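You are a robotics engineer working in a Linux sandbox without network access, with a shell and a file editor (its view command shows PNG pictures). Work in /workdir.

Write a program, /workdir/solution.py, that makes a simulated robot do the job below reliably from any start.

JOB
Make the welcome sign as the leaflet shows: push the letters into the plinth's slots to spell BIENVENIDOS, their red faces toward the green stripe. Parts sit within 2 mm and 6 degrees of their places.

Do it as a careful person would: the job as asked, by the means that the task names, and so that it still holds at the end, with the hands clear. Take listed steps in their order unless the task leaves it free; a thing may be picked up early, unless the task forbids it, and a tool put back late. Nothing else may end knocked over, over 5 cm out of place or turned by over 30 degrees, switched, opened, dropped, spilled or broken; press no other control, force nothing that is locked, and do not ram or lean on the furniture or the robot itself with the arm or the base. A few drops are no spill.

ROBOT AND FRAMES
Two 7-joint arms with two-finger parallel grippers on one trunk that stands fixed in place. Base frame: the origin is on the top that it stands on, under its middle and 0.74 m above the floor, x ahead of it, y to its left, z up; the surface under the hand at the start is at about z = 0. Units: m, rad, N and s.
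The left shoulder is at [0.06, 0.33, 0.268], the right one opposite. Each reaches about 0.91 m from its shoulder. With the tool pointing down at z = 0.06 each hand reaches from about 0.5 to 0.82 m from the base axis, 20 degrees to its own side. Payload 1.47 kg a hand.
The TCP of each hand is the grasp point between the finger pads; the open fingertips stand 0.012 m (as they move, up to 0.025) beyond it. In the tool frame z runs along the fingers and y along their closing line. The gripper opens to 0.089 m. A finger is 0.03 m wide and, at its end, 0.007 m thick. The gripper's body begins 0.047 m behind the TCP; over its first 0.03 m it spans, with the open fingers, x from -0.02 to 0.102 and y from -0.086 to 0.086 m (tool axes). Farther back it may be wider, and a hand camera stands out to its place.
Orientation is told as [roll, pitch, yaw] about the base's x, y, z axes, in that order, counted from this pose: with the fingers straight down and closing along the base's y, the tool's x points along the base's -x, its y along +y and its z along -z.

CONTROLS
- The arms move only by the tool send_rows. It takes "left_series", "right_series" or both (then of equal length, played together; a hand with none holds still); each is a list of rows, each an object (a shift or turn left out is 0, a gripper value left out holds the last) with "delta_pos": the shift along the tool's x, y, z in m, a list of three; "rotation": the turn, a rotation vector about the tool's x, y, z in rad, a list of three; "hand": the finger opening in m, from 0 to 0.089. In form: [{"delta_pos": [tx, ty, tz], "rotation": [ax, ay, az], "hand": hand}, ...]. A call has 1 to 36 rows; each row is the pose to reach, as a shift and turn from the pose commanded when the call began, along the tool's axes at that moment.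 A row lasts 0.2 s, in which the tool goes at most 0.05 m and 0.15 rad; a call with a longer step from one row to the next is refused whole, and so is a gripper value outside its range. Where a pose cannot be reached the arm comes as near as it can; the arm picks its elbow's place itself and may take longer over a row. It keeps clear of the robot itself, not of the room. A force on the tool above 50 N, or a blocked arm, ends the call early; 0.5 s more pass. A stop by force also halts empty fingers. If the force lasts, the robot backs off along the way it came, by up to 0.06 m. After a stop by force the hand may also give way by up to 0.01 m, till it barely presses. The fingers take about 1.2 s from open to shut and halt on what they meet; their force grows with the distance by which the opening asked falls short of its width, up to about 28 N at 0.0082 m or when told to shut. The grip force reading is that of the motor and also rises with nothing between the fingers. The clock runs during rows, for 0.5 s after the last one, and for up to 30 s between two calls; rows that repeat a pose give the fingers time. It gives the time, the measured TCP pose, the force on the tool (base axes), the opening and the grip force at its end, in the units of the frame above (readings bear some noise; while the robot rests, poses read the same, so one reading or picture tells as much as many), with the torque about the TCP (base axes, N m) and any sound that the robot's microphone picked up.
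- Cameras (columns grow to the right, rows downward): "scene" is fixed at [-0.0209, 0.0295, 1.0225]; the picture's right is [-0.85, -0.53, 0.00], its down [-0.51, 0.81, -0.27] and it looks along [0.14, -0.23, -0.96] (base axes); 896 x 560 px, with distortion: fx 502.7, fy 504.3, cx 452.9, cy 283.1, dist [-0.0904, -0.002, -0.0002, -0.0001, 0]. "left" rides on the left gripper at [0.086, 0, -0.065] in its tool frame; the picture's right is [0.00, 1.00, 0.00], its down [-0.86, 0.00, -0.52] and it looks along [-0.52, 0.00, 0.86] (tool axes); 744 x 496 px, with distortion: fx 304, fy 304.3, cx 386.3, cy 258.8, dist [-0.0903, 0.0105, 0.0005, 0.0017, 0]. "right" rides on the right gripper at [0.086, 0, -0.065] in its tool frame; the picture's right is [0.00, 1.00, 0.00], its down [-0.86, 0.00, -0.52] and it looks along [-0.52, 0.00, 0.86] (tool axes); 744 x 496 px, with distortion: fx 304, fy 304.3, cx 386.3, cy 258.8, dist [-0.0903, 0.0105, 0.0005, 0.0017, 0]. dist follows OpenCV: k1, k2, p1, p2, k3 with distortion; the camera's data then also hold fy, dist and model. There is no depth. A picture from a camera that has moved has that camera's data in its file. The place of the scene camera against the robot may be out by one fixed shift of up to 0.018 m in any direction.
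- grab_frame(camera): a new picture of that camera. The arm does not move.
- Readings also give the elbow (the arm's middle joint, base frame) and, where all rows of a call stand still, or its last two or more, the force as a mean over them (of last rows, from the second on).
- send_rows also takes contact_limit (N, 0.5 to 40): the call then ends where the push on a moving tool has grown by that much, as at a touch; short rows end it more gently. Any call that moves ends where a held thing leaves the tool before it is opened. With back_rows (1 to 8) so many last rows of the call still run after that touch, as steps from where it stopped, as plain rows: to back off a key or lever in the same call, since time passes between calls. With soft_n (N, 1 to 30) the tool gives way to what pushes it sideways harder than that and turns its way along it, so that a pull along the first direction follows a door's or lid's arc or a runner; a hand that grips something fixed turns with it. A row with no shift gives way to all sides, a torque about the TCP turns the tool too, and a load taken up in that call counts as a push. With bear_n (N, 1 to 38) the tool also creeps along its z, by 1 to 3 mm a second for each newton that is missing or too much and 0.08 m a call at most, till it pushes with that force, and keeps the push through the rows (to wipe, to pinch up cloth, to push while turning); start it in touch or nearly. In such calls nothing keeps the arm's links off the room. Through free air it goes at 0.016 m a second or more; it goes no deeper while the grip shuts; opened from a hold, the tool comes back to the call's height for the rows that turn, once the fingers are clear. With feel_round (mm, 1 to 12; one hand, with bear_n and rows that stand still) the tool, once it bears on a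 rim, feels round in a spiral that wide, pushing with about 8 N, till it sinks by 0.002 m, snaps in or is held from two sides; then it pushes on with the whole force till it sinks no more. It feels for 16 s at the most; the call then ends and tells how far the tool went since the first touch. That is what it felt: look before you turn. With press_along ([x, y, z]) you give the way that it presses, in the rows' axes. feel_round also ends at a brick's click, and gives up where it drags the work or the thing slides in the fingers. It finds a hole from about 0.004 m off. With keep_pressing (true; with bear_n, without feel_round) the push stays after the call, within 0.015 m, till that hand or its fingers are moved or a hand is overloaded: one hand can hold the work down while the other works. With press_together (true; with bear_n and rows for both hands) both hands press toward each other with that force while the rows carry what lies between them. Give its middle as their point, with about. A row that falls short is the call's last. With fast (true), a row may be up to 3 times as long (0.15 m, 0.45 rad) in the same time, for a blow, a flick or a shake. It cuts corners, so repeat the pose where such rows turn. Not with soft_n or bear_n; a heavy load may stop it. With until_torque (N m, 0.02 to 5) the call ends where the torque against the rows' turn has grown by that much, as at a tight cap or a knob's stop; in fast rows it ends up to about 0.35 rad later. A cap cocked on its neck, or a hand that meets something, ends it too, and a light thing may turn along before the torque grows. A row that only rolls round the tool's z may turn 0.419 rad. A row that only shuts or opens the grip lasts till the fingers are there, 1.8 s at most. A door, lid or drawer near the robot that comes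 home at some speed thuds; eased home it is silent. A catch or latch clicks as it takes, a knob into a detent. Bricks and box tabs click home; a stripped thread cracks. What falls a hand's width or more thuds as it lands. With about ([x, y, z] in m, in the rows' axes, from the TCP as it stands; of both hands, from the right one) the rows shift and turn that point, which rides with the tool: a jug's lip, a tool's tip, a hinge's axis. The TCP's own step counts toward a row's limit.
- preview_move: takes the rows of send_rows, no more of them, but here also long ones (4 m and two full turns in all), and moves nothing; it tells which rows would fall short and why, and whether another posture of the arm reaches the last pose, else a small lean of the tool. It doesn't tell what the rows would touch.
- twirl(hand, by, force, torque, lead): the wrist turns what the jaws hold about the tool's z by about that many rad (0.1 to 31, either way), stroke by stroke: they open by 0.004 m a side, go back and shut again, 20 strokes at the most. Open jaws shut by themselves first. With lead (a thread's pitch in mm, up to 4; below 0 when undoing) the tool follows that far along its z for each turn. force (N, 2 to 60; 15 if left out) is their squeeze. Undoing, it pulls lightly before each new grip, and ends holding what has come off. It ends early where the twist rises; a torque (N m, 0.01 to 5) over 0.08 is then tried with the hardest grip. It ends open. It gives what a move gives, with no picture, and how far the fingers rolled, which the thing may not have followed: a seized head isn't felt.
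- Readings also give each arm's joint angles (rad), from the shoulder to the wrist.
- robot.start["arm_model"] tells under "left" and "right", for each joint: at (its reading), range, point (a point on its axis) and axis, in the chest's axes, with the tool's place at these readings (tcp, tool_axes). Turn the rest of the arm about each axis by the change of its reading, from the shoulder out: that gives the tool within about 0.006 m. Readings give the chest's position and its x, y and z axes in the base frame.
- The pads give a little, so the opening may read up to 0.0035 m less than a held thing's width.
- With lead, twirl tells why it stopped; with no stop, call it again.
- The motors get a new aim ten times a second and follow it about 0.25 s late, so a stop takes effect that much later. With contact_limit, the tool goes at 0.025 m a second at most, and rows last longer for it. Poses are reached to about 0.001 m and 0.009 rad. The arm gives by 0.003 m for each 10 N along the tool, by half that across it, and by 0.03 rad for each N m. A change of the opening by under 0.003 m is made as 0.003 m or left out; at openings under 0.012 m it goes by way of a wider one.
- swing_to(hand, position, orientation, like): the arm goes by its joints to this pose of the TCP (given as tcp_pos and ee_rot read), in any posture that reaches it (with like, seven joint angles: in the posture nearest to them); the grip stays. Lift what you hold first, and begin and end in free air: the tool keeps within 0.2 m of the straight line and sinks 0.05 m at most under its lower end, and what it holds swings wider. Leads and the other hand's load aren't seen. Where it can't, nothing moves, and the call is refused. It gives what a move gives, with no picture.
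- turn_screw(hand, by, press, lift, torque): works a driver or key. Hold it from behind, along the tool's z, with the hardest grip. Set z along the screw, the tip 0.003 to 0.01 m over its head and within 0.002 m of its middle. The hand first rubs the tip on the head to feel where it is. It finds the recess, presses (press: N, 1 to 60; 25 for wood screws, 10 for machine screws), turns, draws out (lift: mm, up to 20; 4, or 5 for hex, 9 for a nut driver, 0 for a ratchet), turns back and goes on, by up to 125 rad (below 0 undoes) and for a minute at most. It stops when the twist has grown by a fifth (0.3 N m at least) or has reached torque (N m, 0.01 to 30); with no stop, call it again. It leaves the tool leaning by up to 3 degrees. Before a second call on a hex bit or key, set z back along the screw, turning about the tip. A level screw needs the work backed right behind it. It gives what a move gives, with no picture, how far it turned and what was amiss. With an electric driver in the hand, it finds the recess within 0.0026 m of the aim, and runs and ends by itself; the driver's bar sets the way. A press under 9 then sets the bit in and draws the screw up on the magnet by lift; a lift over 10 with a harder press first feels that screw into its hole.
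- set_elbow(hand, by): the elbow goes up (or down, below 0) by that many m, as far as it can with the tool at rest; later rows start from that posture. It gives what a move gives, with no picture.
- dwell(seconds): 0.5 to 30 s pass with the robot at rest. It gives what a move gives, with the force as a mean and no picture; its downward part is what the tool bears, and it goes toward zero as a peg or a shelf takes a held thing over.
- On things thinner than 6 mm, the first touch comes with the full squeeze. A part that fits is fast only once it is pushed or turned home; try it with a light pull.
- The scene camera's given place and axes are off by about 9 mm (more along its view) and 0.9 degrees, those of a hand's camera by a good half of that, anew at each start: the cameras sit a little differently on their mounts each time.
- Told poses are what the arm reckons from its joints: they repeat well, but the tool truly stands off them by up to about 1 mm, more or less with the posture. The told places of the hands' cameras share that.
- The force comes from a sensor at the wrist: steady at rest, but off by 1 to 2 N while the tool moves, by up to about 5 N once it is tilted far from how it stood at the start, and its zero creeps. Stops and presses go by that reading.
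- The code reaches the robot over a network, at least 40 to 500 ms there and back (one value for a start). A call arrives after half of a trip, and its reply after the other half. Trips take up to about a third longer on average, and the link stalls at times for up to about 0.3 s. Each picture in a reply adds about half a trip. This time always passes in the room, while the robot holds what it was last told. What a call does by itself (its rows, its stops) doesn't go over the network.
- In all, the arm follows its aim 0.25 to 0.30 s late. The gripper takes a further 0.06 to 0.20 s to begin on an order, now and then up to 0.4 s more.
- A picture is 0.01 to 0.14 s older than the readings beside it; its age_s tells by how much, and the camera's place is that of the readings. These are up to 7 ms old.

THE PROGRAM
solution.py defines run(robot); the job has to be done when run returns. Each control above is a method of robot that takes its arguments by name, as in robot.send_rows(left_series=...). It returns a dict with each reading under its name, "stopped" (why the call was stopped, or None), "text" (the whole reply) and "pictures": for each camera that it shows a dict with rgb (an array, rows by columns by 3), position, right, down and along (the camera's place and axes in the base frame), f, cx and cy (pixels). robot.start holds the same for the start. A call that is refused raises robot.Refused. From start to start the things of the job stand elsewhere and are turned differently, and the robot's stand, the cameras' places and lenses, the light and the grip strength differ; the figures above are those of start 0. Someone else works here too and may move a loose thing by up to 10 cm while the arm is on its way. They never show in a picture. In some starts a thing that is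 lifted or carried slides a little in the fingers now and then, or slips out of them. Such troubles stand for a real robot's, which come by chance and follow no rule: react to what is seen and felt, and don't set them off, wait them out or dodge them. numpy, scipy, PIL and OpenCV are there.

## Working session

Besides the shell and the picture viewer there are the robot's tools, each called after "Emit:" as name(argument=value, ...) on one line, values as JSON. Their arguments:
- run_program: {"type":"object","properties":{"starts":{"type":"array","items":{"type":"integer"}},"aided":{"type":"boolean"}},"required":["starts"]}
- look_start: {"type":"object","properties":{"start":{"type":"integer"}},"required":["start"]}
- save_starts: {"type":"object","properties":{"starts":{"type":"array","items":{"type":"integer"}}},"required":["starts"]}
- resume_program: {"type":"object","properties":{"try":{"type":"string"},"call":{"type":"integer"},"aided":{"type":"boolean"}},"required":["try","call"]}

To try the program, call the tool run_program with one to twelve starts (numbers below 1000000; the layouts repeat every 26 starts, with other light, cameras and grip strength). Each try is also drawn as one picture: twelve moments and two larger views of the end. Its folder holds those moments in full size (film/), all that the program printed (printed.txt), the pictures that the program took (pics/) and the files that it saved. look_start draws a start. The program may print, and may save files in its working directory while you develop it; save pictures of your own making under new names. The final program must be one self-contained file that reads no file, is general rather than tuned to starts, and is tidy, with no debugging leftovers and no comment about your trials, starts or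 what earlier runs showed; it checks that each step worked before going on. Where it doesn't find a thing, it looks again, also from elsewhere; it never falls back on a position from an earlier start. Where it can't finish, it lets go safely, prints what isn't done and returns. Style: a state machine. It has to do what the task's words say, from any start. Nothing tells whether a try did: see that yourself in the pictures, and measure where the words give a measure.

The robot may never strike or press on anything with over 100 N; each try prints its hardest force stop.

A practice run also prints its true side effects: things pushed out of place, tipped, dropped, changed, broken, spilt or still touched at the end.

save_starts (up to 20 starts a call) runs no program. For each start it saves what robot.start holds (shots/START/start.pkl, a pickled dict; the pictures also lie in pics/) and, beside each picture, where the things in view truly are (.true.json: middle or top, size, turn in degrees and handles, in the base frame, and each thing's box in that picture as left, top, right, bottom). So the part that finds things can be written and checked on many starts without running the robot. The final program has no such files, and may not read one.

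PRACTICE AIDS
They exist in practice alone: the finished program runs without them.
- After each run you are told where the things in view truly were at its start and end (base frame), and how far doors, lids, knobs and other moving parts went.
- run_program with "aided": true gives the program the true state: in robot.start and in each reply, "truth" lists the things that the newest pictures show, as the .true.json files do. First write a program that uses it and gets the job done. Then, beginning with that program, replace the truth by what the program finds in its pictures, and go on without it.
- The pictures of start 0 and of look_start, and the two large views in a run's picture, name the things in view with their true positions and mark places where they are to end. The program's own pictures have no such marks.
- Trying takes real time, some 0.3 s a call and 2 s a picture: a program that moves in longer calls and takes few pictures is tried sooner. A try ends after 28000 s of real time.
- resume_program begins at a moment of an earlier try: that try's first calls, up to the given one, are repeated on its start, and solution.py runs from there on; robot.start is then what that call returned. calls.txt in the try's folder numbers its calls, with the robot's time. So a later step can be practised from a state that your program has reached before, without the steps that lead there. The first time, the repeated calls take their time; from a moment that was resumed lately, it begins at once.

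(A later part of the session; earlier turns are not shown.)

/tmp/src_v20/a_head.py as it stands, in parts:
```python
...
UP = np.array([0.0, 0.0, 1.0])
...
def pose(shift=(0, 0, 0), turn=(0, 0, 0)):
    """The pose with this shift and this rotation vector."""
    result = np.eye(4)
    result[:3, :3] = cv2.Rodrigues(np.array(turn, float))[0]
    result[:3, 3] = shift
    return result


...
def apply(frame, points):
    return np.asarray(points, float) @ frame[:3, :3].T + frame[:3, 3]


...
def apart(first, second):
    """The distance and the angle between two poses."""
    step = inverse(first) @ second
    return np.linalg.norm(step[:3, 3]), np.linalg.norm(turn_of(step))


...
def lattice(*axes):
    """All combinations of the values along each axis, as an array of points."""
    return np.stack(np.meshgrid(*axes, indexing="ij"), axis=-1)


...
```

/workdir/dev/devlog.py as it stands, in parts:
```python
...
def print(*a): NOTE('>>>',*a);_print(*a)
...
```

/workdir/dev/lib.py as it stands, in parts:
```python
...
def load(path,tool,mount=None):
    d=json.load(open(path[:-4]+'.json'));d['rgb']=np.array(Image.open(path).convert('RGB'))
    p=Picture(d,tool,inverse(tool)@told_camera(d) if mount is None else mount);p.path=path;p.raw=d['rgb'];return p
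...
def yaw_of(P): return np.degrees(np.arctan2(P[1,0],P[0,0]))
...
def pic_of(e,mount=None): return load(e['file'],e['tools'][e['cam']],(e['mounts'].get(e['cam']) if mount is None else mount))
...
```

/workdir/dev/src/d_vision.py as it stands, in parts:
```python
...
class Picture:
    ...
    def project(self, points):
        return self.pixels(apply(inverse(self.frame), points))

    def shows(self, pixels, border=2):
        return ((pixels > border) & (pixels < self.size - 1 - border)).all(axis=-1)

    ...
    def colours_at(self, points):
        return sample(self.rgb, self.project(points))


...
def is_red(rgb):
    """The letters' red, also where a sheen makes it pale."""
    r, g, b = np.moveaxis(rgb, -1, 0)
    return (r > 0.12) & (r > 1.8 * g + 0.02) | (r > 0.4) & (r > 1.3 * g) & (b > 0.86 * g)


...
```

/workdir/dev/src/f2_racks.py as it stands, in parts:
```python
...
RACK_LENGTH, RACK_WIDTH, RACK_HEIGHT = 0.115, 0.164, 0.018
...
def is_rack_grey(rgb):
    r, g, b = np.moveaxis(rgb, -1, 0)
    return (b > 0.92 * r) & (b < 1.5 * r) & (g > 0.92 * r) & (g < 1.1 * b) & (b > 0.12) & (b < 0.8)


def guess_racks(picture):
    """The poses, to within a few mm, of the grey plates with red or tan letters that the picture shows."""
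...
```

View /workdir/dev/m1.png

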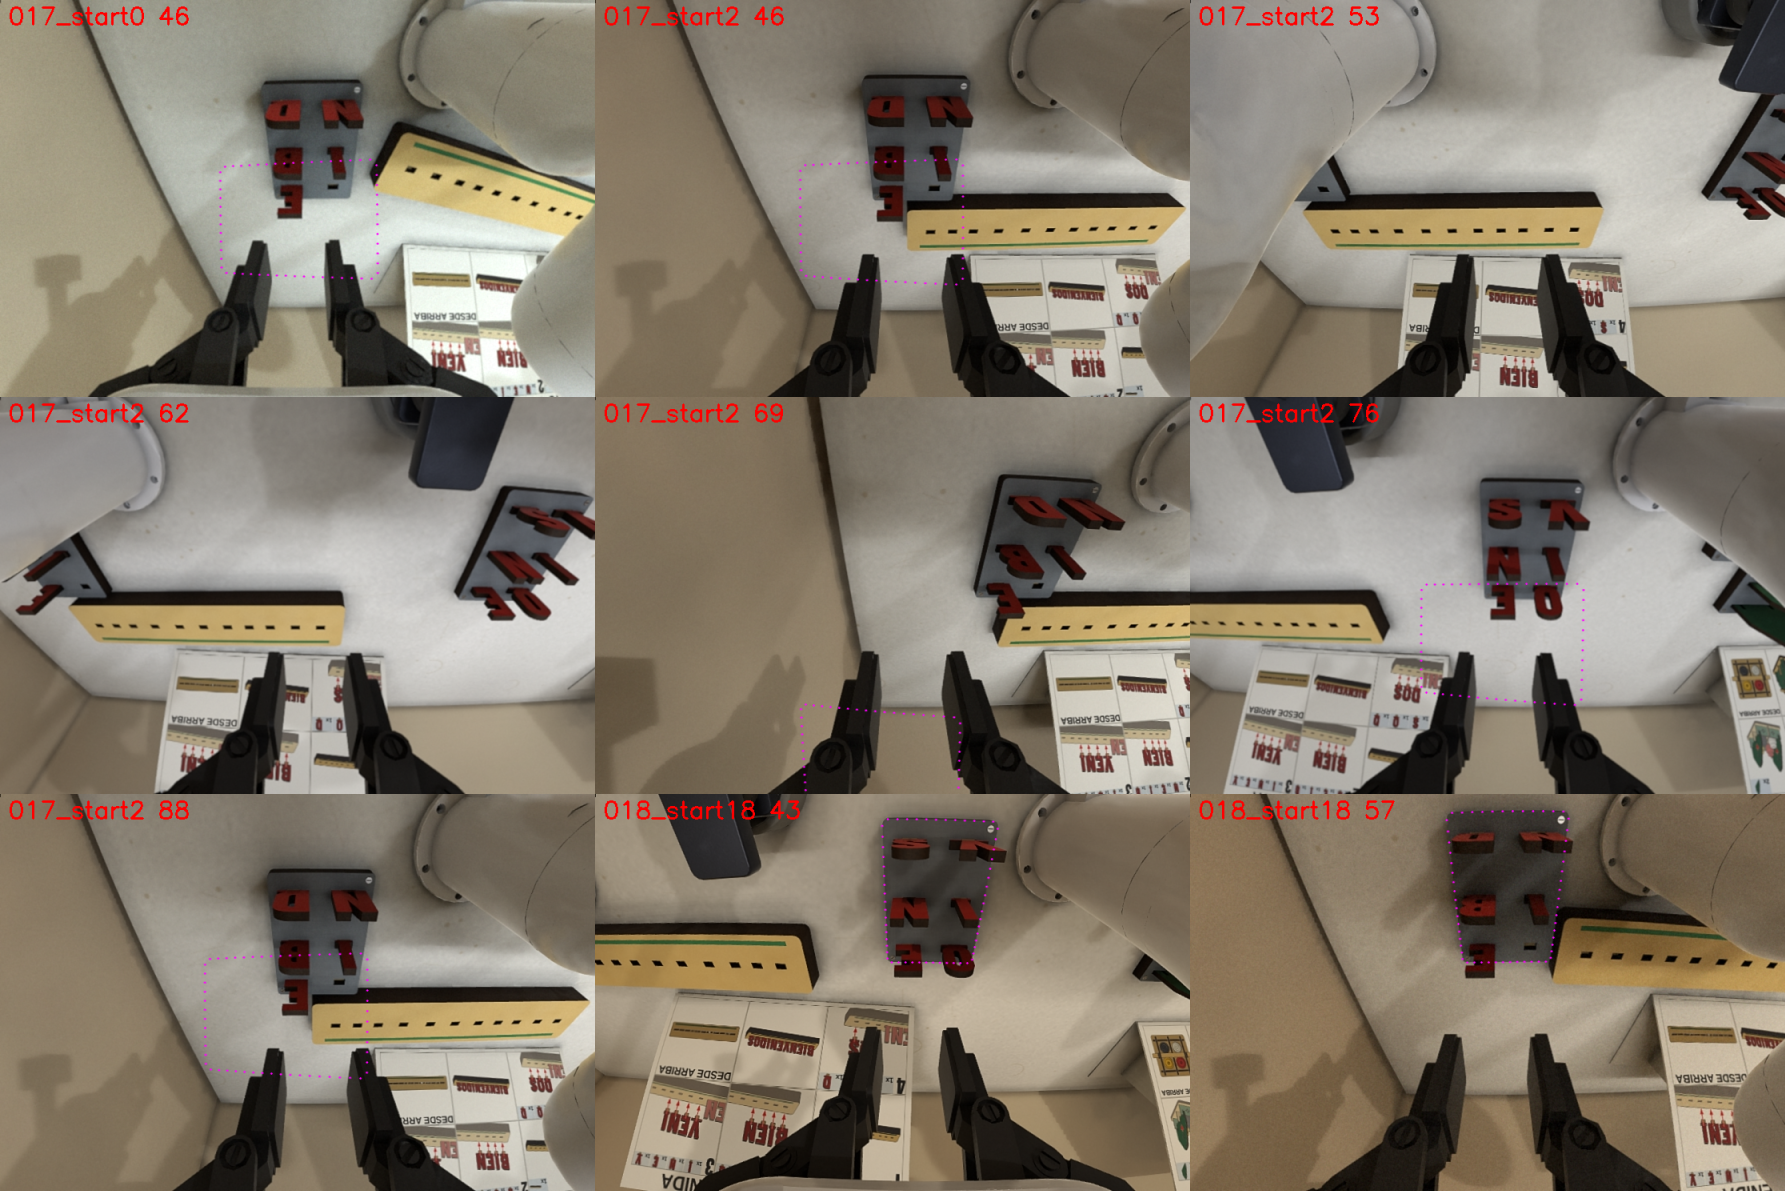

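```bash
cat > /tmp/a7.py <<'E'
exec(open('/workdir/dev/lib.py').read())
def NOTE(*a): pass
def guess2(picture,K=101,lo=0.66,hi=0.72,ret=False):
    step, half = 0.002, 60
    grid = lattice(np.arange(-0.15, 0.65, step), np.arange(-0.85, 0.6, step), [RACK_HEIGHT])[:, :, 0]
    rgb = cv2.blur(picture.colours_at(grid), (2, 2))
    light = rgb.max(axis=-1)
    shade = light / np.clip(cv2.morphologyEx(light, cv2.MORPH_CLOSE, np.ones((K, K))), 0.3, 1)
    bluish = rgb[..., 2] > 1.06 * rgb[..., 0]
    grey = is_rack_grey(rgb) & (shade < np.where(bluish, 0.8, 0.55))
    bench = ~grey & (shade > np.where(rgb[...,2]<1.0*rgb[...,0],0.6,0.7))
    around = lattice(*[np.arange(-half, half + 1) * step] * 2)
    yaws, scores = np.radians(np.arange(0, 180, 3)), []
    for yaw in yaws:
        local = around @ pose(turn=yaw * UP)[:2, :2]
        outside = (abs(local) - (RACK_LENGTH / 2, RACK_WIDTH / 2)).max(axis=-1)
        kernel = ((outside < 0) * 2.0 - (outside < 0.012)).astype(np.float32)
        scores.append(cv2.filter2D(grey.astype(np.float32) - bench, -1, kernel) / (outside < 0).sum())
    best, turns, found = np.max(scores, axis=0), np.argmax(scores, axis=0), []
    while best.max() > 0.35:
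        index = np.unravel_index(best.argmax(), best.shape)
        distances = np.linalg.norm(grid - grid[index], axis=-1)
        if is_red(rgb[distances < 0.14]).sum() > 30:
            found.append((pose(grid[index], yaws[turns[index]] * UP),best.max()))
        best[distances < 0.15] = 0
    return found
if __name__=='__main__':
  S=pickle.load(open('/tmp/lookouts.pkl','rb'));done=set()
  for run,e,racks,look in S:
    if run<'018' or run[:3] in('020','021') or not look: continue
    p=pic_of(e)
    vis=[r for r in racks if p.shows(p.project(apply(r,[(a*.06,b*.09,0) for a in(-1,1) for b in(-1,1)]))).all()]
    def show(F):
        o=[]
        for f,s in F:
            r=min(racks,key=lambda r:apart(r,f)[0]);d=(f[:2,3]-r[:2,3])*1000
            o.append('%s(%.0f,%.0f,%.0f°) %.2f'%('' if np.hypot(*d)<12 else 'BAD',*d,(yaw_of(f)-yaw_of(r)+90)%180-90,s))
        return ' '.join(o)
    print(run,e['n'],len(vis),'old',show([(f,0) for f in guess_racks(p)]),'| new',show(guess2(p)))
E
python3 /tmp/a7.py
```

```text
018_start15 75 1 old (-9,1,0°) 0.00 | new (-5,1,0°) 0.89
018_start15 88 1 old (0,0,0°) 0.00 | new (0,0,0°) 0.85
018_start18 43 1 old (-3,0,0°) 0.00 | new (-1,0,0°) 0.87
018_start18 57 1 old (-3,2,0°) 0.00 | new (1,2,0°) 0.80
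018_start2 44 1 old (-7,1,0°) 0.00 | new (-5,1,0°) 0.86
018_start2 58 1 old (-7,0,0°) 0.00 | new (-5,2,0°) 0.79
018_start20 42 1 old (-7,-2,3°) 0.00 | new (-5,0,0°) 0.78
018_start20 56 1 old (-9,-0,0°) 0.00 | new (-1,-0,0°) 0.76
018_start4 44 1 old (-6,-2,3°) 0.00 | new (-6,-0,-0°) 0.82
018_start4 56 1 old (0,0,0°) 0.00 | new (0,0,0°) 0.87
018_start9 45 1 old (-9,0,0°) 0.00 | new (-5,0,0°) 0.86
018_start9 58 1 old (-8,-1,-0°) 0.00 | new (-6,1,-0°) 0.88
019_start10 46 1 old (-9,0,0°) 0.00 | new (-5,0,0°) 0.86
019_start10 58 1 old (-7,-1,0°) 0.00 | new (-1,1,0°) 0.92
019_start15 46 1 old (-9,1,0°) 0.00 | new (-5,1,0°) 0.89
019_start15 58 1 old (-1,0,-0°) 0.00 | new (-1,0,-0°) 0.87
019_start24 43 1 old (-9,0,0°) 0.00 | new (-5,0,0°) 0.87
019_start24 57 1 old (-1,-0,0°) 0.00 | new (-1,2,0°) 0.84
019_start5 45 1 old (-7,1,0°) 0.00 | new (-5,1,0°) 0.85
019_start5 58 1 old (0,-0,0°) 0.00 | new (0,2,0°) 0.88
022_start104 43 1 old (-5,0,0°) 0.00 | new (-5,0,0°) 0.85
022_start104 56 1 old (-0,-0,-0°) 0.00 | new (-0,2,-0°) 0.86
022_start105 44 1 old (-10,-0,0°) 0.00 | new (-6,-0,0°) 0.82
022_start105 56 1 old (0,-1,-0°) 0.00 | new (0,1,-0°) 0.81
022_start107 45 1 old (-7,0,-0°) 0.00 | new (-5,0,-0°) 0.82
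022_start107 58 1 old (1,-1,0°) 0.00 | new (1,1,0°) 0.86
022_start110 46 1 old (-7,1,0°) 0.00 | new (-5,1,0°) 0.83
022_start110 59 1 old (-0,-0,0°) 0.00 | new (-0,-0,0°) 0.81
022_start111 54 1 old (-1,0,0°) 0.00 | new (-1,0,0°) 0.87
022_start112 45 1 old (-9,-0,0°) 0.00 | new (-5,-0,0°) 0.85
022_start112 58 1 old  | new (-1,0,0°) 0.80
022_start112 62 1 old  | new 
022_start112 73 0 old BAD(-5,-16,0°) 0.00 | new BAD(-5,-16,0°) 0.74
022_start112 80 1 old BAD(-29,8,-90°) 0.00 | new (-1,-8,0°) 0.75
022_start112 93 1 old (-5,-0,0°) 0.00 | new (-5,-0,0°) 0.89
022_start112 108 1 old  | new (-1,0,0°) 0.80
022_start112 112 1 old  | new 
022_start112 120 0 old BAD(-5,-16,0°) 0.00 | new BAD(-5,-16,0°) 0.75
022_start112 128 1 old BAD(-29,8,-90°) 0.00 | new (-1,-8,0°) 0.74
022_start114 45 1 old (-9,0,0°) 0.00 | new (-5,0,0°) 0.88
022_start114 57 1 old (-1,-0,0°) 0.00 | new (-1,2,0°) 0.88
022_start116 46 1 old (-7,1,0°) 0.00 | new (-5,1,0°) 0.89
022_start116 59 1 old (-7,0,0°) 0.00 | new (-1,0,0°) 0.86
022_start117 44 1 old (-9,0,0°) 0.00 BAD(339,-152,-9°) 0.00 | new (-5,0,0°) 0.86
022_start117 57 1 old (-9,-0,0°) 0.00 | new (-1,2,0°) 0.78
022_start118 47 1 old (-9,-0,0°) 0.00 | new (-5,-0,0°) 0.88
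022_start118 61 1 old (-1,-0,0°) 0.00 | new (-1,2,0°) 0.91
```

```bash
cd /tmp; sed -i 's/grey = is_rack_grey(rgb) & (shade < np.where(bluish, 0.8, 0.55))/grey = is_rack_grey(rgb) \& (shade < np.where(bluish, 0.8, 0.55)) \& (shade > 0.3)/; s/print(run,e\[.n.\],len(vis),.old.,show(\[(f,0) for f in guess_racks(p)\]),/print(run,e["n"],len(vis),/' a7.py; python3 a7.py | awk '{printf "%s; ", $0} NR%3==0{print ""}'
```

```text
018_start15 75 1 | new (-5,1,0°) 0.88; 018_start15 88 1 | new (0,0,0°) 0.83; 018_start18 43 1 | new (-1,0,0°) 0.81; 
018_start18 57 1 | new (1,2,0°) 0.75; 018_start2 44 1 | new (-5,1,0°) 0.83; 018_start2 58 1 | new (-5,2,0°) 0.77; 
018_start20 42 1 | new (-5,0,0°) 0.76; 018_start20 56 1 | new (-1,-0,0°) 0.74; 018_start4 44 1 | new (-6,-0,-0°) 0.80; 
018_start4 56 1 | new (0,0,0°) 0.86; 018_start9 45 1 | new (-5,0,0°) 0.83; 018_start9 58 1 | new (0,1,-0°) 0.88; 
019_start10 46 1 | new (-5,0,0°) 0.83; 019_start10 58 1 | new (-1,1,0°) 0.90; 019_start15 46 1 | new (-5,1,0°) 0.87; 
019_start15 58 1 | new (1,0,-0°) 0.86; 019_start24 43 1 | new (-5,0,0°) 0.85; 019_start24 57 1 | new (1,2,0°) 0.82; 
019_start5 45 1 | new (-5,1,0°) 0.83; 019_start5 58 1 | new (0,2,0°) 0.86; 022_start104 43 1 | new (-5,0,0°) 0.83; 
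022_start104 56 1 | new (-0,2,-0°) 0.85; 022_start105 44 1 | new (-6,-0,0°) 0.80; 022_start105 56 1 | new (0,1,-0°) 0.79; 
022_start107 45 1 | new (-5,0,-0°) 0.80; 022_start107 58 1 | new (1,1,0°) 0.85; 022_start110 46 1 | new (-5,1,0°) 0.82; 
022_start110 59 1 | new (-0,-0,0°) 0.79; 022_start111 54 1 | new (1,0,0°) 0.85; 022_start112 45 1 | new (-5,-0,0°) 0.82; 
022_start112 58 1 | new (1,0,0°) 0.78; 022_start112 62 1 | new ; 022_start112 73 0 | new (-1,-0,0°) 0.72; 
022_start112 80 1 | new (-1,-8,0°) 0.71; 022_start112 93 1 | new (-5,-0,0°) 0.87; 022_start112 108 1 | new (1,0,0°) 0.80; 
022_start112 112 1 | new ; 022_start112 120 0 | new (-1,-0,0°) 0.74; 022_start112 128 1 | new (1,-8,0°) 0.70; 
022_start114 45 1 | new (-5,0,0°) 0.86; 022_start114 57 1 | new (1,2,0°) 0.88; 022_start116 46 1 | new (-5,1,0°) 0.86; 
022_start116 59 1 | new (1,0,0°) 0.85; 022_start117 44 1 | new (-5,0,0°) 0.84; 022_start117 57 1 | new (1,2,0°) 0.77; 
022_start118 47 1 | new (-5,-0,0°) 0.84; 022_start118 61 1 | new (-1,2,0°) 0.88; 
```

```bash
cd /workdir/dev; cp -r src /tmp/src_v21; cat /tmp/sub.py; cat src/f4_loose.py src/f5_grasps.py
```

```text
def sub(path, old, new, n=1):
    path='/workdir/dev/src/'+path if '/' not in path else path
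    s=open(path).read(); assert s.count(old)==n,(path,old,s.count(old)); open(path,'w').write(s.replace(old,new))
# ---------------------------------------------------------------------------------------------
# Finding a loose letter among the known things
# ---------------------------------------------------------------------------------------------

RED_PAINT, BARE_WOOD, DARK_EDGE = range(3)
ANY_COLOUR = [RED_PAINT, BARE_WOOD, DARK_EDGE]
PRINT_WIDTH = 0.372             # of the red print in the middle of the leaflet

# A box: the pose of its middle, its half lengths, and which of the letters' colours it may show.
Box = namedtuple("Box", "frame half colours")


def box(frame, corner, opposite, colours=ANY_COLOUR):
    return Box(frame @ pose(np.add(corner, opposite) / 2), abs(np.subtract(corner, opposite)) / 2, colours)


def slab(top, length, width, depth, colours):
    return box(top, (-length / 2, -width / 2, -depth), (length / 2, width / 2, 0), colours)


def box_distance(points, boxes):
    """How far each point is from the nearest box; below zero inside of one."""
    least = np.full(points.shape[:-1], np.inf)
    for frame, half, _ in boxes:
        beyond = abs(apply(inverse(frame), points)) - half
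        outside = np.linalg.norm(np.maximum(beyond, 0), axis=-1)
        least = np.minimum(least, outside + np.minimum(beyond.max(axis=-1), 0))
    return least


def letter_box(glyph, place):
    return box(place, (-glyph.half_width, -THICKNESS / 2, 0), (glyph.half_width, THICKNESS / 2, LETTER_HEIGHT))


def fixture_boxes(plinth, racks):
    slots = [seat(plinth, x) for x in SLOT_X] + [seat(rack, *spot) for rack in racks for spot in RACK_SLOTS]
    return ([box(np.eye(4), (-3, -3, -0.01), (-0.01, 3, 0)),
             slab(plinth, PLINTH_LENGTH, PLINTH_WIDTH, 0.0005, [BARE_WOOD]),
             slab(raised(plinth, -0.0005), PLINTH_LENGTH, PLINTH_WIDTH, PLINTH_HEIGHT, [DARK_EDGE])]
            + [slab(rack, RACK_LENGTH, RACK_WIDTH, 0.0005, []) for rack in racks]
            + [slab(raised(rack, -0.0005), RACK_LENGTH, RACK_WIDTH, RACK_HEIGHT, [DARK_EDGE]) for rack in racks]
            + [slab(slot, SLOT_LENGTH, SLOT_WIDTH, 0.001, [BARE_WOOD, DARK_EDGE]) for slot in slots])


def easel_box(easel):
    face = easel.foot @ pose(turn=(LEAFLET_SLOPE, 0, 0))
    return box(face, (-easel.half_width, 0, -0.1), (easel.half_width, LEAFLET_LENGTH, 0.001))


def fingertip(gap):
    """How far the fingertips stand beyond the TCP: the fingers swing on links."""
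    return np.sqrt(0.055 ** 2 - (gap / 2 - 0.009) ** 2) - 0.03


def gripper_boxes(tool, gap):
    tip, inner = fingertip(gap), gap / 2
    joints = ((0, 0.017, 0, FINGER_THICKNESS), (0.017, 0.037, 0, 0.011), (0.037, 0.054, 0, 0.021),
              (0.054, 0.1, -inner, 0.038))
    fingers = [box(tool, (-FINGER_WIDTH / 2, side * (inner + inside), tip - start),
                   (FINGER_WIDTH / 2, side * (inner + outside), tip - end))
               for start, end, inside, outside in joints for side in (-1, 1)]
    return fingers + [box(tool, (-0.022, -0.05, -0.077), (0.022, 0.05, -0.047)),
                      box(tool, (-0.04, -0.055, -0.15), (0.04, 0.055, -0.077)),
                      box(tool, (0.06, -0.025, -0.11), (0.105, 0.025, -0.047))]


def cast(picture, boxes):
    """For each pixel, how far off the nearest box is and which colours it may show, with some leeway."""
    pixels = lattice(*(np.arange(0.5, size, 2) for size in picture.size)).transpose(1, 0, 2)
    rays, eye = picture.rays(pixels).T.astype(np.float32), picture.frame[:3, 3]
    depth, colours = np.full(rays.shape[1], 9, np.float32), np.zeros((rays.shape[1], 3), np.uint8)
    for frame, half, shown in boxes:
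        start = apply(inverse(frame), eye)[:, None].astype(np.float32)
        slopes = 1 / (frame[:3, :3].T.astype(np.float32) @ rays + 1e-9)
        middle, spread = -start * slopes, abs(slopes) * half[:, None].astype(np.float32)
        enter, leave = (middle - spread).max(axis=0), (middle + spread).min(axis=0)
        hit = (enter > 0) & (enter < leave) & (enter < depth)
        depth[hit], colours[hit] = enter[hit], np.isin(ANY_COLOUR, shown)
    depth = cv2.erode(depth.reshape(pixels.shape[:2]), np.ones((3, 3)))
    colours = cv2.dilate(colours.reshape(*pixels.shape[:2], 3), np.ones((5, 5)))
    return [cv2.resize(image, tuple(picture.size), interpolation=cv2.INTER_NEAREST) for image in (depth, colours)]


class Evidence:
    """What a picture tells of a letter that is not among the known boxes.

    A letter's colour speaks for it where the boxes do not explain it; any other colour speaks against it.
    """

    def __init__(self, picture, boxes, gap):
        self.picture = picture
        self.supports = [support for support in boxes if support.colours == [DARK_EDGE]]
        self.depth, expected = cast(picture, boxes + gripper_boxes(picture.tool, gap))
        rgb = cv2.GaussianBlur(picture.rgb, (0, 0), 0.6)
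        light = np.maximum(rgb[..., 0], 1.3 * rgb[..., 1])
        line = (light < 0.6 * cv2.morphologyEx(light, cv2.MORPH_CLOSE, np.ones((11, 11)))) & ~is_green(rgb)
        seen = np.stack((is_red(rgb), is_tan(rgb), line | is_brown(rgb)), axis=-1)
        self.news = (seen & (expected == 0)).astype(np.float32)
        self.votes = self.news - ~seen
        self.softened = {}

    def soft_votes(self, leeway):
        """The votes for points that may be this many pixels off, with the depth of the known things."""
        if leeway not in self.softened:
            votes = cv2.dilate(self.votes, np.ones((leeway // 2 * 2 + 1,) * 2))
            self.softened[leeway] = np.dstack((cv2.GaussianBlur(votes, (0, 0), 0.7 + leeway / 2), self.depth))
        return self.softened[leeway]

    def weigh(self, surface, places, leeway):
        """How many pixels each patch of a letter's surface would cover at each place, and their votes."""
        seen_from = (inverse(self.picture.frame) @ places).astype(np.float32)
        axes = seen_from[:, :3, :3].transpose(0, 2, 1)
        points = surface.points @ axes + seen_from[:, None, :3, 3]
        distances = np.linalg.norm(points, axis=-1)
        found = sample(self.soft_votes(leeway), self.picture.pixels(points))
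        areas = -dot(surface.areas @ axes, points) / distances ** 3 * self.picture.focal.prod()
        areas *= (areas > 0) & (distances < found[..., 3] + 0.004)
        return areas, found[:, np.arange(len(surface.colours)), surface.colours]


def find_leaflet(evidences, guess):
    """The easel on whose face the pictures agree about the leaflet's red print; None if they do not."""
    face = lattice(np.arange(-0.45, 0.45, 0.004), np.arange(0.02, LEAFLET_LENGTH, 0.004), [0]).reshape(-1, 3)
    face = apply(pose(turn=(LEAFLET_SLOPE, 0, 0)), face)
    inks = [cv2.GaussianBlur(evidence.news[..., RED_PAINT], (0, 0), 1.5) for evidence in evidences]

    def agreement(foot):
        points = apply(foot, face)
        ink = np.array([sample(image, evidence.picture.project(points)) for image, evidence in zip(inks, evidences)])
        return (ink.sum(axis=0) ** 2 - (ink ** 2).sum(axis=0)) / 2

    foot = guess
    for step, shifts, turns in ((0.008, 14, 10), (0.002, 4, 4)):
        tried = lattice([0], np.arange(-shifts, shifts + 1) * step, np.arange(-turns, turns + 1) * step * 5)
        foot = max((slid(foot, values) for values in tried.reshape(-1, 3)), key=lambda at: agreement(at).sum())
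    printed = np.sort(face[agreement(foot) > 0.5, 0])
    NOTE("leaflet", len(printed), printed[[3, -4]] if len(printed) > 8 else None)
    if len(printed) < 80 or printed[-4] - printed[3] > LEAFLET_WIDTH:
        return None
    first, last = printed[[3, -4]]
    doubt = abs(PRINT_WIDTH - (last - first)) + 0.002
    return Easel(slid(foot, ((first + last) / 2, 0, 0)), (LEAFLET_WIDTH + doubt) / 2)


# Patches of a letter's surface: where they are, their areas as outward vectors, their colours.
Surface = namedtuple("Surface", "points areas colours")


def surface_of(glyph, spacing):
    flat = lattice(np.arange(-0.0195, 0.02, spacing), np.arange(spacing / 2 - TAB_LENGTH, LETTER_HEIGHT, spacing))
    flat = flat.reshape(-1, 2)
    tab = (flat[:, 1] < 0) & (abs(flat[:, 0]) < TAB_WIDTH / 2)
    flat, tab = (column[tab | (glyph.depth_inside(flat) > 0)] for column in (flat, tab))
    parts = [(on_side(flat, side), np.tile((0, side * spacing ** 2, 0), (len(flat), 1)),
              np.where(tab | (side == BACK), BARE_WOOD, RED_PAINT)) for side in (FRONT, BACK)]
    outline = np.vstack((glyph.loops[0][:1], TAB, glyph.loops[0][1:]))
    for loop in [outline] + glyph.loops[1:]:
        loop = np.vstack((loop, loop[:1]))
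        run = np.append(0, np.cumsum(np.linalg.norm(np.diff(loop, axis=0), axis=1)))
        ends = np.column_stack([np.interp(np.linspace(0, run[-1], int(run[-1] / spacing)), run, axis)
                                for axis in loop.T])
        for side in (-0.5, 0.5):
            outward = on_side(np.diff(ends, axis=0)[:, ::-1] * (1, -1), 0) * THICKNESS / 2
            parts.append((on_side((ends[1:] + ends[:-1]) / 2, side), outward, np.full(len(outward), DARK_EDGE)))
    points, areas, colours = map(np.concatenate, zip(*parts))
    return Surface(points.astype(np.float32), areas.astype(np.float32), colours)


def jiggled(places, shifts, turns):
    """Letters' poses, shifted and turned about their middles by amounts in the base frame."""
    moved = places @ pose(LETTER_MIDDLE)
    moved[..., :3, :3] = Rotation.from_rotvec(turns.reshape(-1, 3)).as_matrix().reshape(*turns.shape, 3) @ moved[..., :3, :3]
    moved[..., :3, 3] += shifts
    return moved @ pose(-LETTER_MIDDLE)


# A letter's pose, the votes for it in each picture, and the share of its surface that the pictures deny.
Find = namedtuple("Find", "place votes denied")


def settle(evidences, glyph, places, stages, rng, pinched=None):
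    """The pose near the given ones that the evidence bears out best, by ever finer random steps.

    A stage is the leeway in pixels, the size of the steps and how many poses are followed up.
    A letter that is pinched along an axis can only turn about that.
    """
    corners, freedom = glyph.corners, np.eye(3) if pinched is None else np.outer(pinched, pinched)
    for leeway, step, kept in stages:
        surface = surface_of(glyph, min(0.002 + leeway * 0.0004, 0.005))

        def merit(tried):
            points = corners @ np.swapaxes(tried[..., :3, :3], -1, -2) + tried[..., None, :3, 3]
            above = np.where(corners[:, 2] < 0, np.inf, box_distance(points, evidences[0].supports))
            sunk = np.maximum(-np.minimum(above, points[..., 2]).min(axis=-1), 0)
            votes = sum(dot(*evidence.weigh(surface, tried.reshape(-1, 4, 4), leeway)) for evidence in evidences)
            return votes.reshape(sunk.shape) - 2e5 * len(evidences) * sunk

        places = places[np.argsort(-merit(places))[:kept]]
        for _ in range(5):
            steps = rng.normal(0, step, (2, len(places), 40, 3)) * rng.uniform(0, 1.5, (2, len(places), 40, 1))
            steps[:, :, 0] = 0
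            tried = jiggled(np.repeat(places[:, None], 40, axis=1), steps[0], steps[1] @ freedom / 0.02)
            places = tried[np.arange(len(tried)), merit(tried).argmax(axis=1)]
    place = places[merit(places).argmax()]
    areas, votes = np.concatenate([evidence.weigh(surface, place[None], 0) for evidence in evidences], axis=2)[:, 0]
    return Find(place, areas @ votes / len(evidences), areas[votes < -0.5].sum() / (areas.sum() + 1e-9))


ROUGH_STAGES = ((8, 0.005, 40), (4, 0.003, 16))
FINE_STAGES = ((2, 0.0015, 12), (0, 0.0008, 8), (0, 0.0004, 3))
HELD_STAGES = ((8, 0.004, 12), (4, 0.002, 12), (0, 0.002, 8), (0, 0.001, 8), (0, 0.0007, 4), (0, 0.0004, 3))


def likely_spots(evidences, around, within):
    """The points where the pictures show most of the letters' colours unexplained, the likeliest first."""
    span = np.arange(-within, within, 0.006)
    grid = lattice(around[0] + span, around[1] + span, (0.005, 0.024, 0.043, 0.06, 0.075)).reshape(-1, 3)
    total, seen = np.zeros(len(grid)), np.zeros(len(grid))
    for evidence in evidences:
        news = cv2.GaussianBlur(evidence.news @ np.float32((1, 1, 0.5)), (0, 0), 9)
        found = sample(np.dstack((news, evidence.depth)), evidence.picture.project(grid))
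        visible = np.linalg.norm(grid - evidence.picture.frame[:3, 3], axis=1) < found[:, 1] + 0.01
        total, seen = total + np.sqrt(found[:, 0]) * visible, seen + visible
    scores, spots = total / (seen + 0.5), []
    while scores.max() > 0.12 and len(spots) < 4:
        spots.append(grid[scores.argmax()])
        scores[np.linalg.norm(grid[:, :2] - spots[-1][:2], axis=1) < 0.035] = 0
    return spots


def levelled(place):
    """A letter that seems to lie nearly flat on the bench, a rack or the plinth lies quite flat."""
    middle, normal = apply(place, LETTER_MIDDLE), place[:3, 1] * np.sign(place[2, 1])
    for level in np.array((0, RACK_HEIGHT, PLINTH_HEIGHT)) + THICKNESS / 2:
        if normal[2] > np.cos(0.1) and abs(middle[2] - level) < 0.002:
            return pose((*middle[:2], level), np.cross(normal, UP)) @ pose(-middle) @ place
    return place


def locate(evidences, glyph, spot, rng):
    """The letter's pose near a spot: flat, upright, on its side or leaning."""
    rests = Rotation.create_group("O").as_matrix()
    yaws = Rotation.from_rotvec(np.outer(np.radians(np.arange(0, 90, 10)), UP)).as_matrix()
    turns = np.concatenate((np.tile((yaws[:, None] @ rests).reshape(-1, 3, 3), (8, 1, 1)),
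                            Rotation.from_quat(rng.normal(size=(1000, 4))).as_matrix()))
    places = np.tile(np.eye(4), (len(turns), 1, 1))
    places[:, :3, :3] = turns
    places[:, :3, 3] = spot - turns @ LETTER_MIDDLE + rng.normal(0, 0.007, (len(turns), 3))
    rough = settle(evidences, glyph, places, ROUGH_STAGES + FINE_STAGES[:1], rng).place
    flips = [pose(middle, np.pi * axis) @ pose(-middle) for axis in np.eye(4, 3)
             for middle in (LETTER_MIDDLE, LETTER_HEIGHT / 2 * UP)]
    return settle(evidences, glyph, np.repeat(rough @ flips, 2, axis=0), ROUGH_STAGES[1:] + FINE_STAGES, rng)


# ---------------------------------------------------------------------------------------------
# Gripping a loose letter, handing it over and laying it down
# ---------------------------------------------------------------------------------------------

WIDEST = 0.089
STAND_OFF = 0.12                # how far a hand stands back from a hand-over
LEAST_ROOM = 0.0037
MOST_LEAN = np.radians(48)

# The letter's pose in the tool's frame, the finger opening before and in the grip, the way in, and how good it is.
Grasp = namedtuple("Grasp", "hold opening width way worth")


def hull_points(boxes):
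    """Points on the faces of some boxes."""
    points = []
    for frame, half, _ in boxes:
        grid = lattice(*(np.linspace(-1, 1, int(size / 0.005) + 2) for size in half))
        points.append(apply(frame, grid[abs(grid).max(axis=-1) == 1] * half))
    return np.vstack(points)


def frame_with(origin, y, z):
    result = pose(origin)
    result[:3, :3] = np.column_stack((np.cross(y, z), y, z))
    return result


def pinches(glyph):
    """Where a letter can be pinched: the axis, the middle and the width, in its own frame."""
    shoulders = glyph.loops[0][glyph.loops[0][:, 1] > 0.04, 0]
    return ([(0, 0.003 * UP, 2 * glyph.half_width), (0, 0.052 * UP, np.ptp(shoulders)),
             (2, LETTER_MIDDLE, LETTER_HEIGHT + TAB_LENGTH)]
            + [(1, height * UP, THICKNESS) for height in (0.008, 0.03, 0.053)])


def pinching_tools(place, axis, middle, width):
    """Poses of the tool that pinch a letter there from above, each with how firm its bite is."""
    closing, middle, tip = place[:3, axis], apply(place, middle), fingertip(width)
    down = unit(closing * closing[2] - UP)
    shifts, depths = (-0.011, -0.006, 0, 0.006, 0.011), (0.002, 0.0035, 0.007, 0.014)
    for sense, lean, shift, depth in product((1, -1), np.radians(np.arange(-45, 46, 15)), shifts, depths):
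        tool = frame_with(middle, sense * closing, down) @ pose(turn=(0, lean, 0)) @ pose((shift, 0, -tip))
        tool = shifted(tool, down * (depth + shift * np.sin(lean) - FINGER_WIDTH / 2 * abs(np.sin(lean))))
        x, _, z = apply(inverse(tool), middle)
        bite = min(FINGER_WIDTH / 2 - abs(x), tip - z)
        if bite > 0.0005:
            yield tool, 0.8 * min(bite, 0.006) - 0.1 * abs(x)


def clear_grasps(glyph, place, boxes):
    """The grasps of a loose letter with which the gripper misses the bench and the boxes."""
    usual = place @ inverse(usual_hold(glyph))
    groups = [(width, pinching_tools(place, axis, middle, width)) for axis, middle, width in pinches(glyph)]
    groups.append((THICKNESS, [(usual @ pose((-ahead, 0, 0)), 0.008 - ahead / 4) for ahead in (0, 0.004)]))
    boxes = [near for near in boxes if box_distance(apply(place, LETTER_MIDDLE), [near]) < 0.2]
    for width, tools in groups:
        openings = [min(width + 2 * play, WIDEST) for play in (0.006, 0.003)]
        shut, *opened = (hull_points(gripper_boxes(np.eye(4), gap)) for gap in [width] + openings)

        def room(tool, points):
            points = apply(raised(tool, 0.003), points)
            return points[:, 2].min() if points[:, 2].min() < LEAST_ROOM else box_distance(points, boxes).min()

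        for tool, firmness in tools:
            hold, lean = inverse(tool) @ place, np.arccos(np.clip(-tool[2, 2], -1, 1))
            too_deep = apply(hold, glyph.corners)[:, 2].min() < -0.028
            if lean > MOST_LEAN or too_deep or room(tool, shut) < LEAST_ROOM:
                continue
            for opening, points in zip(openings, opened):
                spare = room(tool, points)
                if spare > LEAST_ROOM:
                    worth = firmness + (opening - width) / 4 + min(spare, 0.008) / 2 - 0.004 * lean
                    yield Grasp(hold, opening, width, unit(tool[:3, 1] * tool[2, 1] - UP), worth)
                    break


def is_usual(hold, glyph):
    """Whether a letter that is held so can go into the plinth."""
    off = usual_hold(glyph) @ inverse(hold)
    return abs(off[0, 3]) < 0.0055 and abs(off[2, 3]) < 0.016 and np.linalg.norm(turn_of(off)) < MOST_TILT


def can_hand_over(hold, glyph):
    """Whether the hand's camera sees a face of a letter that is held so, and the other hand can take it as usual."""
    eye = apply(inverse(hold), CAMERA_ON_TOOL) - LETTER_MIDDLE
    if abs(hold[1, 0]) < 0.95 or abs(unit(eye)[1]) < 0.4 or apply(inverse(hold), 0.024 * UP)[2] > 0.02:
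        return False
    giver = gripper_boxes(inverse(hold), 2 * glyph.half_width)
    taker = hull_points(gripper_boxes(inverse(usual_hold(glyph)), OPENING))
    return box_distance(taker, giver).min() > 0.004 and box_distance(taker, giver[-3:]).min() > 0.025


def meeting_places(giver, hold):
    """Poses of a held letter between the arms, at which each hand leans toward it from its own side."""
    giving, taking = hold[2, :3], -UP
    own = frame_with((0, 0, 0), unit(giving - taking), unit(giving + taking))
    toward = frame_with((0, 0, 0), (0, 1 if giver == "right" else -1, 0), -UP)
    for height, pitch, yaw, x in product((0.22, 0.27), (0, -0.35), (0, 0.4, -0.4), (0.25, 0.21, 0.29)):
        yield pose((x, 0, height), (0, pitch, yaw)) @ toward @ inverse(own)


def laying_tools(glyph, hold, width, boxes):
    """Poses of the tool that set a held letter on a free part of the bench.

    One that is held from its top is stood on its tab, any other laid as flat as the hand can lean.
    """
    pointing = hold[2, :3]
    rest = -UP if pointing[2] < -0.7 else np.array([0, np.copysign(1, pointing[1]), 0])
    turn = unit(np.cross(pointing, rest)) * min(np.arccos(min(pointing @ rest, 1)), np.pi / 4)
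    down = apply(pose(turn=turn), pointing)
    tool = inverse(frame_with((0, 0, 0), unit(np.cross(down, (1, 0.1, 0.1))), -down)) @ inverse(hold)
    letter = apply(tool @ hold, glyph.corners)
    points = np.vstack((letter, hull_points(gripper_boxes(tool, min(width + 0.016, WIDEST)))))
    centring = pose(-np.append(letter.mean(axis=0)[:2], points[:, 2].min()))
    spots = lattice(np.arange(0.15, 0.39, 0.02), np.arange(-0.24, 0.27, 0.02), [0]).reshape(-1, 3)
    free = np.minimum(box_distance(spots, boxes), 0.085) - 0.1 * np.linalg.norm(spots - (0.27, 0, 0), axis=1)
    for spot, yaw in product(spots[np.argsort(-free)[:24:3]], np.radians(np.arange(0, 360, 45))):
        placing = pose(spot, yaw * UP) @ centring
        if box_distance(apply(placing, points), boxes).min() > 0.012:
            yield placing @ tool
```

```bash
cd /workdir/runs/022_start116; grep -n ">>>" notes.txt | head -20; n=$(grep -n ">>>" notes.txt | head -1 | cut -d: -f1); sed -n "$((n-34)),$((n+62))p" notes.txt | cut -c1-260
```

```text
171:>>> INSERT: the E does not go home
197:>>> INSERT: the E does not go home
224:>>> INSERT: the E does not go home
228:>>> The E has to be put down and gripped afresh.
284:>>> The E has to be put down and gripped afresh.
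285:>>> LAY_DOWN: there is no free place on the bench
289:>>> The E has to be put down and gripped afresh.
290:>>> LAY_DOWN: there is no free place on the bench
294:>>> The E has to be put down and gripped afresh.
295:>>> LAY_DOWN: there is no free place on the bench
299:>>> The E has to be put down and gripped afresh.
300:>>> LAY_DOWN: there is no free place on the bench
304:>>> The E has to be put down and gripped afresh.
305:>>> LAY_DOWN: there is no free place on the bench
309:>>> The E has to be put down and gripped afresh.
310:>>> LAY_DOWN: there is no free place on the bench
314:>>> The E has to be put down and gripped afresh.
315:>>> LAY_DOWN: there is no free place on the bench
319:>>> The E has to be put down and gripped afresh.
320:>>> LAY_DOWN: there is no free place on the bench
choose E right [('left', 0.034), ('right', 0.038), ('right', 0.034)]
== PICK
   #113 182.7 swing r [235.3 148.2 190.2] [0.1 -0.2 89.8] F[0.3, 0.1, 0.2] g30.0 q[1.4,0.2,-0.2,2.0,0.0,1.0,2.8]  
   #115 pic right
fit_rack 140 [-0.0006  0.0002  0.0028]
   #116 185.2 send_ r [235.4 148.9 109.5] [0.1 -0.1 89.8] F[0.3, -0.1, 0.2] g30.0   
   #117 188.2 send_ r [235.5 149.4 69.4] [0.1 -0.1 89.8] F[0.2, -0.4, 0.1] g30.0  cont=8 
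   #118 189.6 send_ r [234.8 149.8 69.5] [0.1 -0.1 89.8] F[0.2, 0.0, 0.3] g8.9   
   #119 191.2 send_ r [235.3 149.9 90.1] [0.0 -0.1 89.8] F[0.4, -0.1, 0.0] g8.9   
   #120 192.7 send_ r [235.6 149.7 189.4] [0.1 0.0 89.8] F[0.6, 0.2, 0.1] g8.9   
== CARRY
   #121 194.3 swing r [205.2 -58.0 189.7] [0.1 -0.2 98.2] F[0.2, -0.3, 0.1] g8.9 q[1.2,-0.5,-0.1,2.6,-0.1,1.0,2.6]  
== ALIGN
   #122 195.3 send_ r [205.2 -57.5 179.7] [0.1 -0.2 98.2] F[0.6, 0.0, 0.5] g8.9  cont=8 
   #124 pic right
fit_plinth 235 26 [-0.     -0.0003 -0.0006]
spread [ 0.2 -0.3]
   #125 199.7 send_ r [205.3 -57.5 119.1] [0.1 -0.1 98.2] F[0.1, -0.5, 0.1] g8.9  cont=8 
   #127 pic right
fit_plinth 210 21 [0.0003 0.0003 0.0001]
spread [-1.3 -0.3]
   #128 202.0 send_ r [205.2 -57.0 108.5] [-0.2 1.9 98.6] F[0.6, 0.0, 0.2] g8.9  cont=8 
   #129 204.4 send_ r [205.0 -57.3 102.5] [-0.2 1.9 98.6] F[0.3, -0.4, 1.1] g8.9  cont=3 the force on the tool changed by as much as was asked
hold [-0.2475  1.8395 -1.7619] [ 0.2205  1.5496 -2.094 ]
   #130 205.3 send_ r [206.1 -57.5 111.4] [0.1 2.0 98.6] F[0.3, 0.0, 0.0] g8.9   
== INSERT
   #131 206.3 send_ r [183.8 -61.1 110.4] [0.1 2.1 98.6] F[0.5, -0.1, 0.1] g8.9   
   #132 208.2 send_ r [184.1 -60.4 102.1] [0.1 2.1 98.6] F[0.4, 0.0, 0.5] g8.9  cont=5 the force on the tool changed by as much as was asked
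short 11.1 [-0.0198  0.4798]
   #133 210.1 send_ r [184.0 -59.1 101.6] [0.0 1.9 98.6] F[-1.3, 0.0, 10.5] g9.2  bear=10 soft=2 
   #134 226.9 send_ r [180.4 -59.5 98.9] [-1.1 1.8 100.2] F[1.9, 1.7, 6.8] g9.2  bear=10 feel=5  the right tool went since the first touch: [-0.0038, -0.0004, -0.0026]
   #135 228.7 send_ r [180.7 -59.2 98.8] [-1.0 1.9 100.2] F[0.6, 1.0, 9.6] g9.2  bear=10 soft=2 
   #136 230.5 send_ r [180.5 -57.9 97.9] [-1.0 1.7 100.2] F[-0.1, 2.3, 13.6] g9.2  bear=15 soft=2 
seated 6.9 [-3.4659 -1.5921]
>>> INSERT: the E does not go home
== RECOVER
   #137 232.0 send_ r [179.2 -61.3 181.8] [-0.7 2.3 100.2] F[0.5, -0.3, 0.0] g8.9   
== CARRY
   #138 233.3 swing r [205.5 -56.9 189.7] [-0.1 2.0 98.5] F[0.2, -0.1, 0.3] g8.9 q[0.7,-0.5,0.4,2.6,0.2,1.1,2.4]  
== ALIGN
   #139 234.3 send_ r [205.3 -57.1 180.9] [-0.1 2.0 98.5] F[0.4, -0.1, 0.4] g8.9  cont=8 
   #141 pic right
fit_plinth 243 29 [-0.0004 -0.0006  0.0038]
spread [2.7 1.5]
   #142 238.7 send_ r [203.9 -56.4 121.2] [-0.1 2.0 98.5] F[0.5, -0.1, 0.0] g8.9  cont=8 
   #144 pic right
fit_plinth 215 23 [-0.0002  0.      0.    ]
spread [-0.   1.5]
   #145 241.1 send_ r [204.4 -56.5 107.2] [0.0 -0.6 98.5] F[0.0, 0.1, -0.1] g8.9  cont=8 
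   #146 243.2 send_ r [203.9 -56.5 102.7] [0.0 -0.6 98.5] F[0.4, -0.4, 0.6] g8.9  cont=3 the force on the tool changed by as much as was asked
hold [0.6004 0.9138 0.5631] [-0.4943  1.5035  1.5379]
   #147 244.1 send_ r [204.6 -57.8 111.0] [0.2 -1.5 98.9] F[0.5, 0.2, -0.4] g8.9   
== INSERT
   #148 244.9 send_ r [182.6 -60.9 111.1] [0.1 -1.6 98.9] F[0.5, -0.1, -0.1] g8.9   
   #149 247.0 send_ r [182.7 -60.4 101.4] [0.2 -1.5 98.9] F[0.8, 0.2, 0.2] g8.9  cont=5 the force on the tool changed by as much as was asked
short 10.4 [-0.3836  0.0446]
   #150 248.8 send_ r [182.6 -59.5 100.8] [0.1 -1.7 98.9] F[-1.8, 0.0, 10.6] g8.9  bear=10 soft=2 
   #151 256.8 send_ r [179.1 -60.1 100.0] [-1.5 -2.3 98.6] F[1.7, -0.6, 0.6] g9.2  bear=10 feel=5 it sank and bears again, or is held from two sides the right tool went since the first touch: [-0.0033, -0.0008, -0.0008]
   #152 258.6 send_ r [179.9 -57.4 99.0] [-1.1 -2.3 98.7] F[-0.5, 0.6, 9.9] g9.2  bear=10 soft=2 
seated 8.0 [-4.5985 -0.8977]
>>> INSERT: the E does not go home
== RECOVER
   #153 260.0 send_ r [179.3 -59.9 185.2] [-1.0 -2.0 98.6] F[0.3, 0.0, -0.1] g8.9   
== CARRY
   #154 261.0 swing r [203.6 -57.3 190.0] [0.0 -1.7 98.6] F[0.3, -0.2, -0.3] g8.9 q[0.7,-0.6,0.3,2.7,0.2,1.0,2.3]  
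== ALIGN
   #155 262.0 send_ r [204.2 -57.6 180.9] [-0.1 -1.7 98.7] F[0.4, -0.2, 0.1] g8.9  cont=8 
   #157 pic right
fit_plinth 230 27 [ 0.0003 -0.0004  0.0039]
spread [0.5 3.3]
   #158 266.3 send_ r [203.2 -58.3 120.4] [0.0 -1.7 98.7] F[0.4, 0.1, 0.2] g8.9  cont=8 
   #160 pic right
fit_plinth 208 21 [-0.      0.0002 -0.    ]
spread [0.5 3.3]
   #161 268.8 send_ r [203.6 -56.5 105.9] [-0.1 -8.4 99.0] F[0.4, 0.0, -0.1] g8.9  cont=8 
   #162 270.8 send_ r [203.8 -56.6 101.0] [-0.1 -8.3 99.1] F[0.5, 0.1, 0.1] g8.9  cont=3 the force on the tool changed by as much as was asked
hold [ 0.6683 -1.0404  8.0618] [ 0.4733 -0.4163  7.4843]
   #163 271.6 send_ r [203.3 -56.9 108.7] [-0.1 -7.2 99.0] F[0.2, 0.2, 0.3] g8.9   
== INSERT
   #164 272.5 send_ r [181.0 -59.6 108.9] [-0.1 -7.2 99.0] F[0.6, 0.0, -0.2] g8.9   
   #165 274.5 send_ r [181.4 -59.4 99.0] [0.0 -7.2 99.0] F[0.4, 0.2, 0.2] g9.2  cont=5 the force on the tool changed by as much as was asked
short 9.9 [-0.5418 -0.1164]
   #166 276.3 send_ r [181.1 -57.1 97.7] [0.1 -7.2 99.1] F[-0.1, 0.1, 9.0] g8.9  bear=10 soft=2 
   #167 285.6 send_ r [179.6 -51.0 92.8] [0.0 -7.8 99.4] F[0.7, -0.4, 0.8] g8.9  bear=10 feel=5 it sank and bears again, or is held from two sides the right tool went since the first touch: [-0.0014, 0.006, -0.005]
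   #168 287.4 send_ r [179.6 -48.9 90.7] [-0.1 -7.9 99.3] F[0.0, -1.4, 7.9] g9.2  bear=10 soft=2 
   #169 289.2 send_ r [179.5 -48.3 90.4] [-0.1 -8.0 99.4] F[-0.6, -2.7, 13.0] g9.2  bear=15 soft=2 
seated 1.2 [-12.6281  -0.1565]
>>> INSERT: the E does not go home
== RECOVER
   #170 290.7 send_ r [178.5 -50.7 183.0] [0.1 -7.7 99.4] F[0.4, 0.1, -0.1] g8.9   
== LAY_DOWN
>>> The E has to be put down and gripped afresh.
   #171 293.4 swing r [150.4 26.8 208.4] [-0.1 0.5 157.6] F[0.3, -0.4, 0.1] g8.9 q[0.7,-0.4,0.6,2.4,0.2,1.1,1.5]  
   #172 295.5 swing r [168.1 78.2 190.4] [0.1 -7.2 -140.9] F[0.4, -0.1, -0.1] g8.9 q[-0.0,-0.1,1.3,2.2,0.2,1.1,0.4]  
   #173 297.0 send_ r [168.1 78.4 97.3] [0.2 -7.6 -140.9] F[0.3, -0.1, 0.2] g8.9   
   #174 300.8 send_ r [167.6 78.6 57.6] [0.2 -7.6 -140.9] F[0.7, -0.1, 0.6] g8.9  cont=3 the force on the tool changed by as much as was asked
   #175 301.6 send_ r [167.5 78.3 58.7] [0.2 -7.6 -140.9] F[0.6, -0.1, 0.2] g8.9   
```

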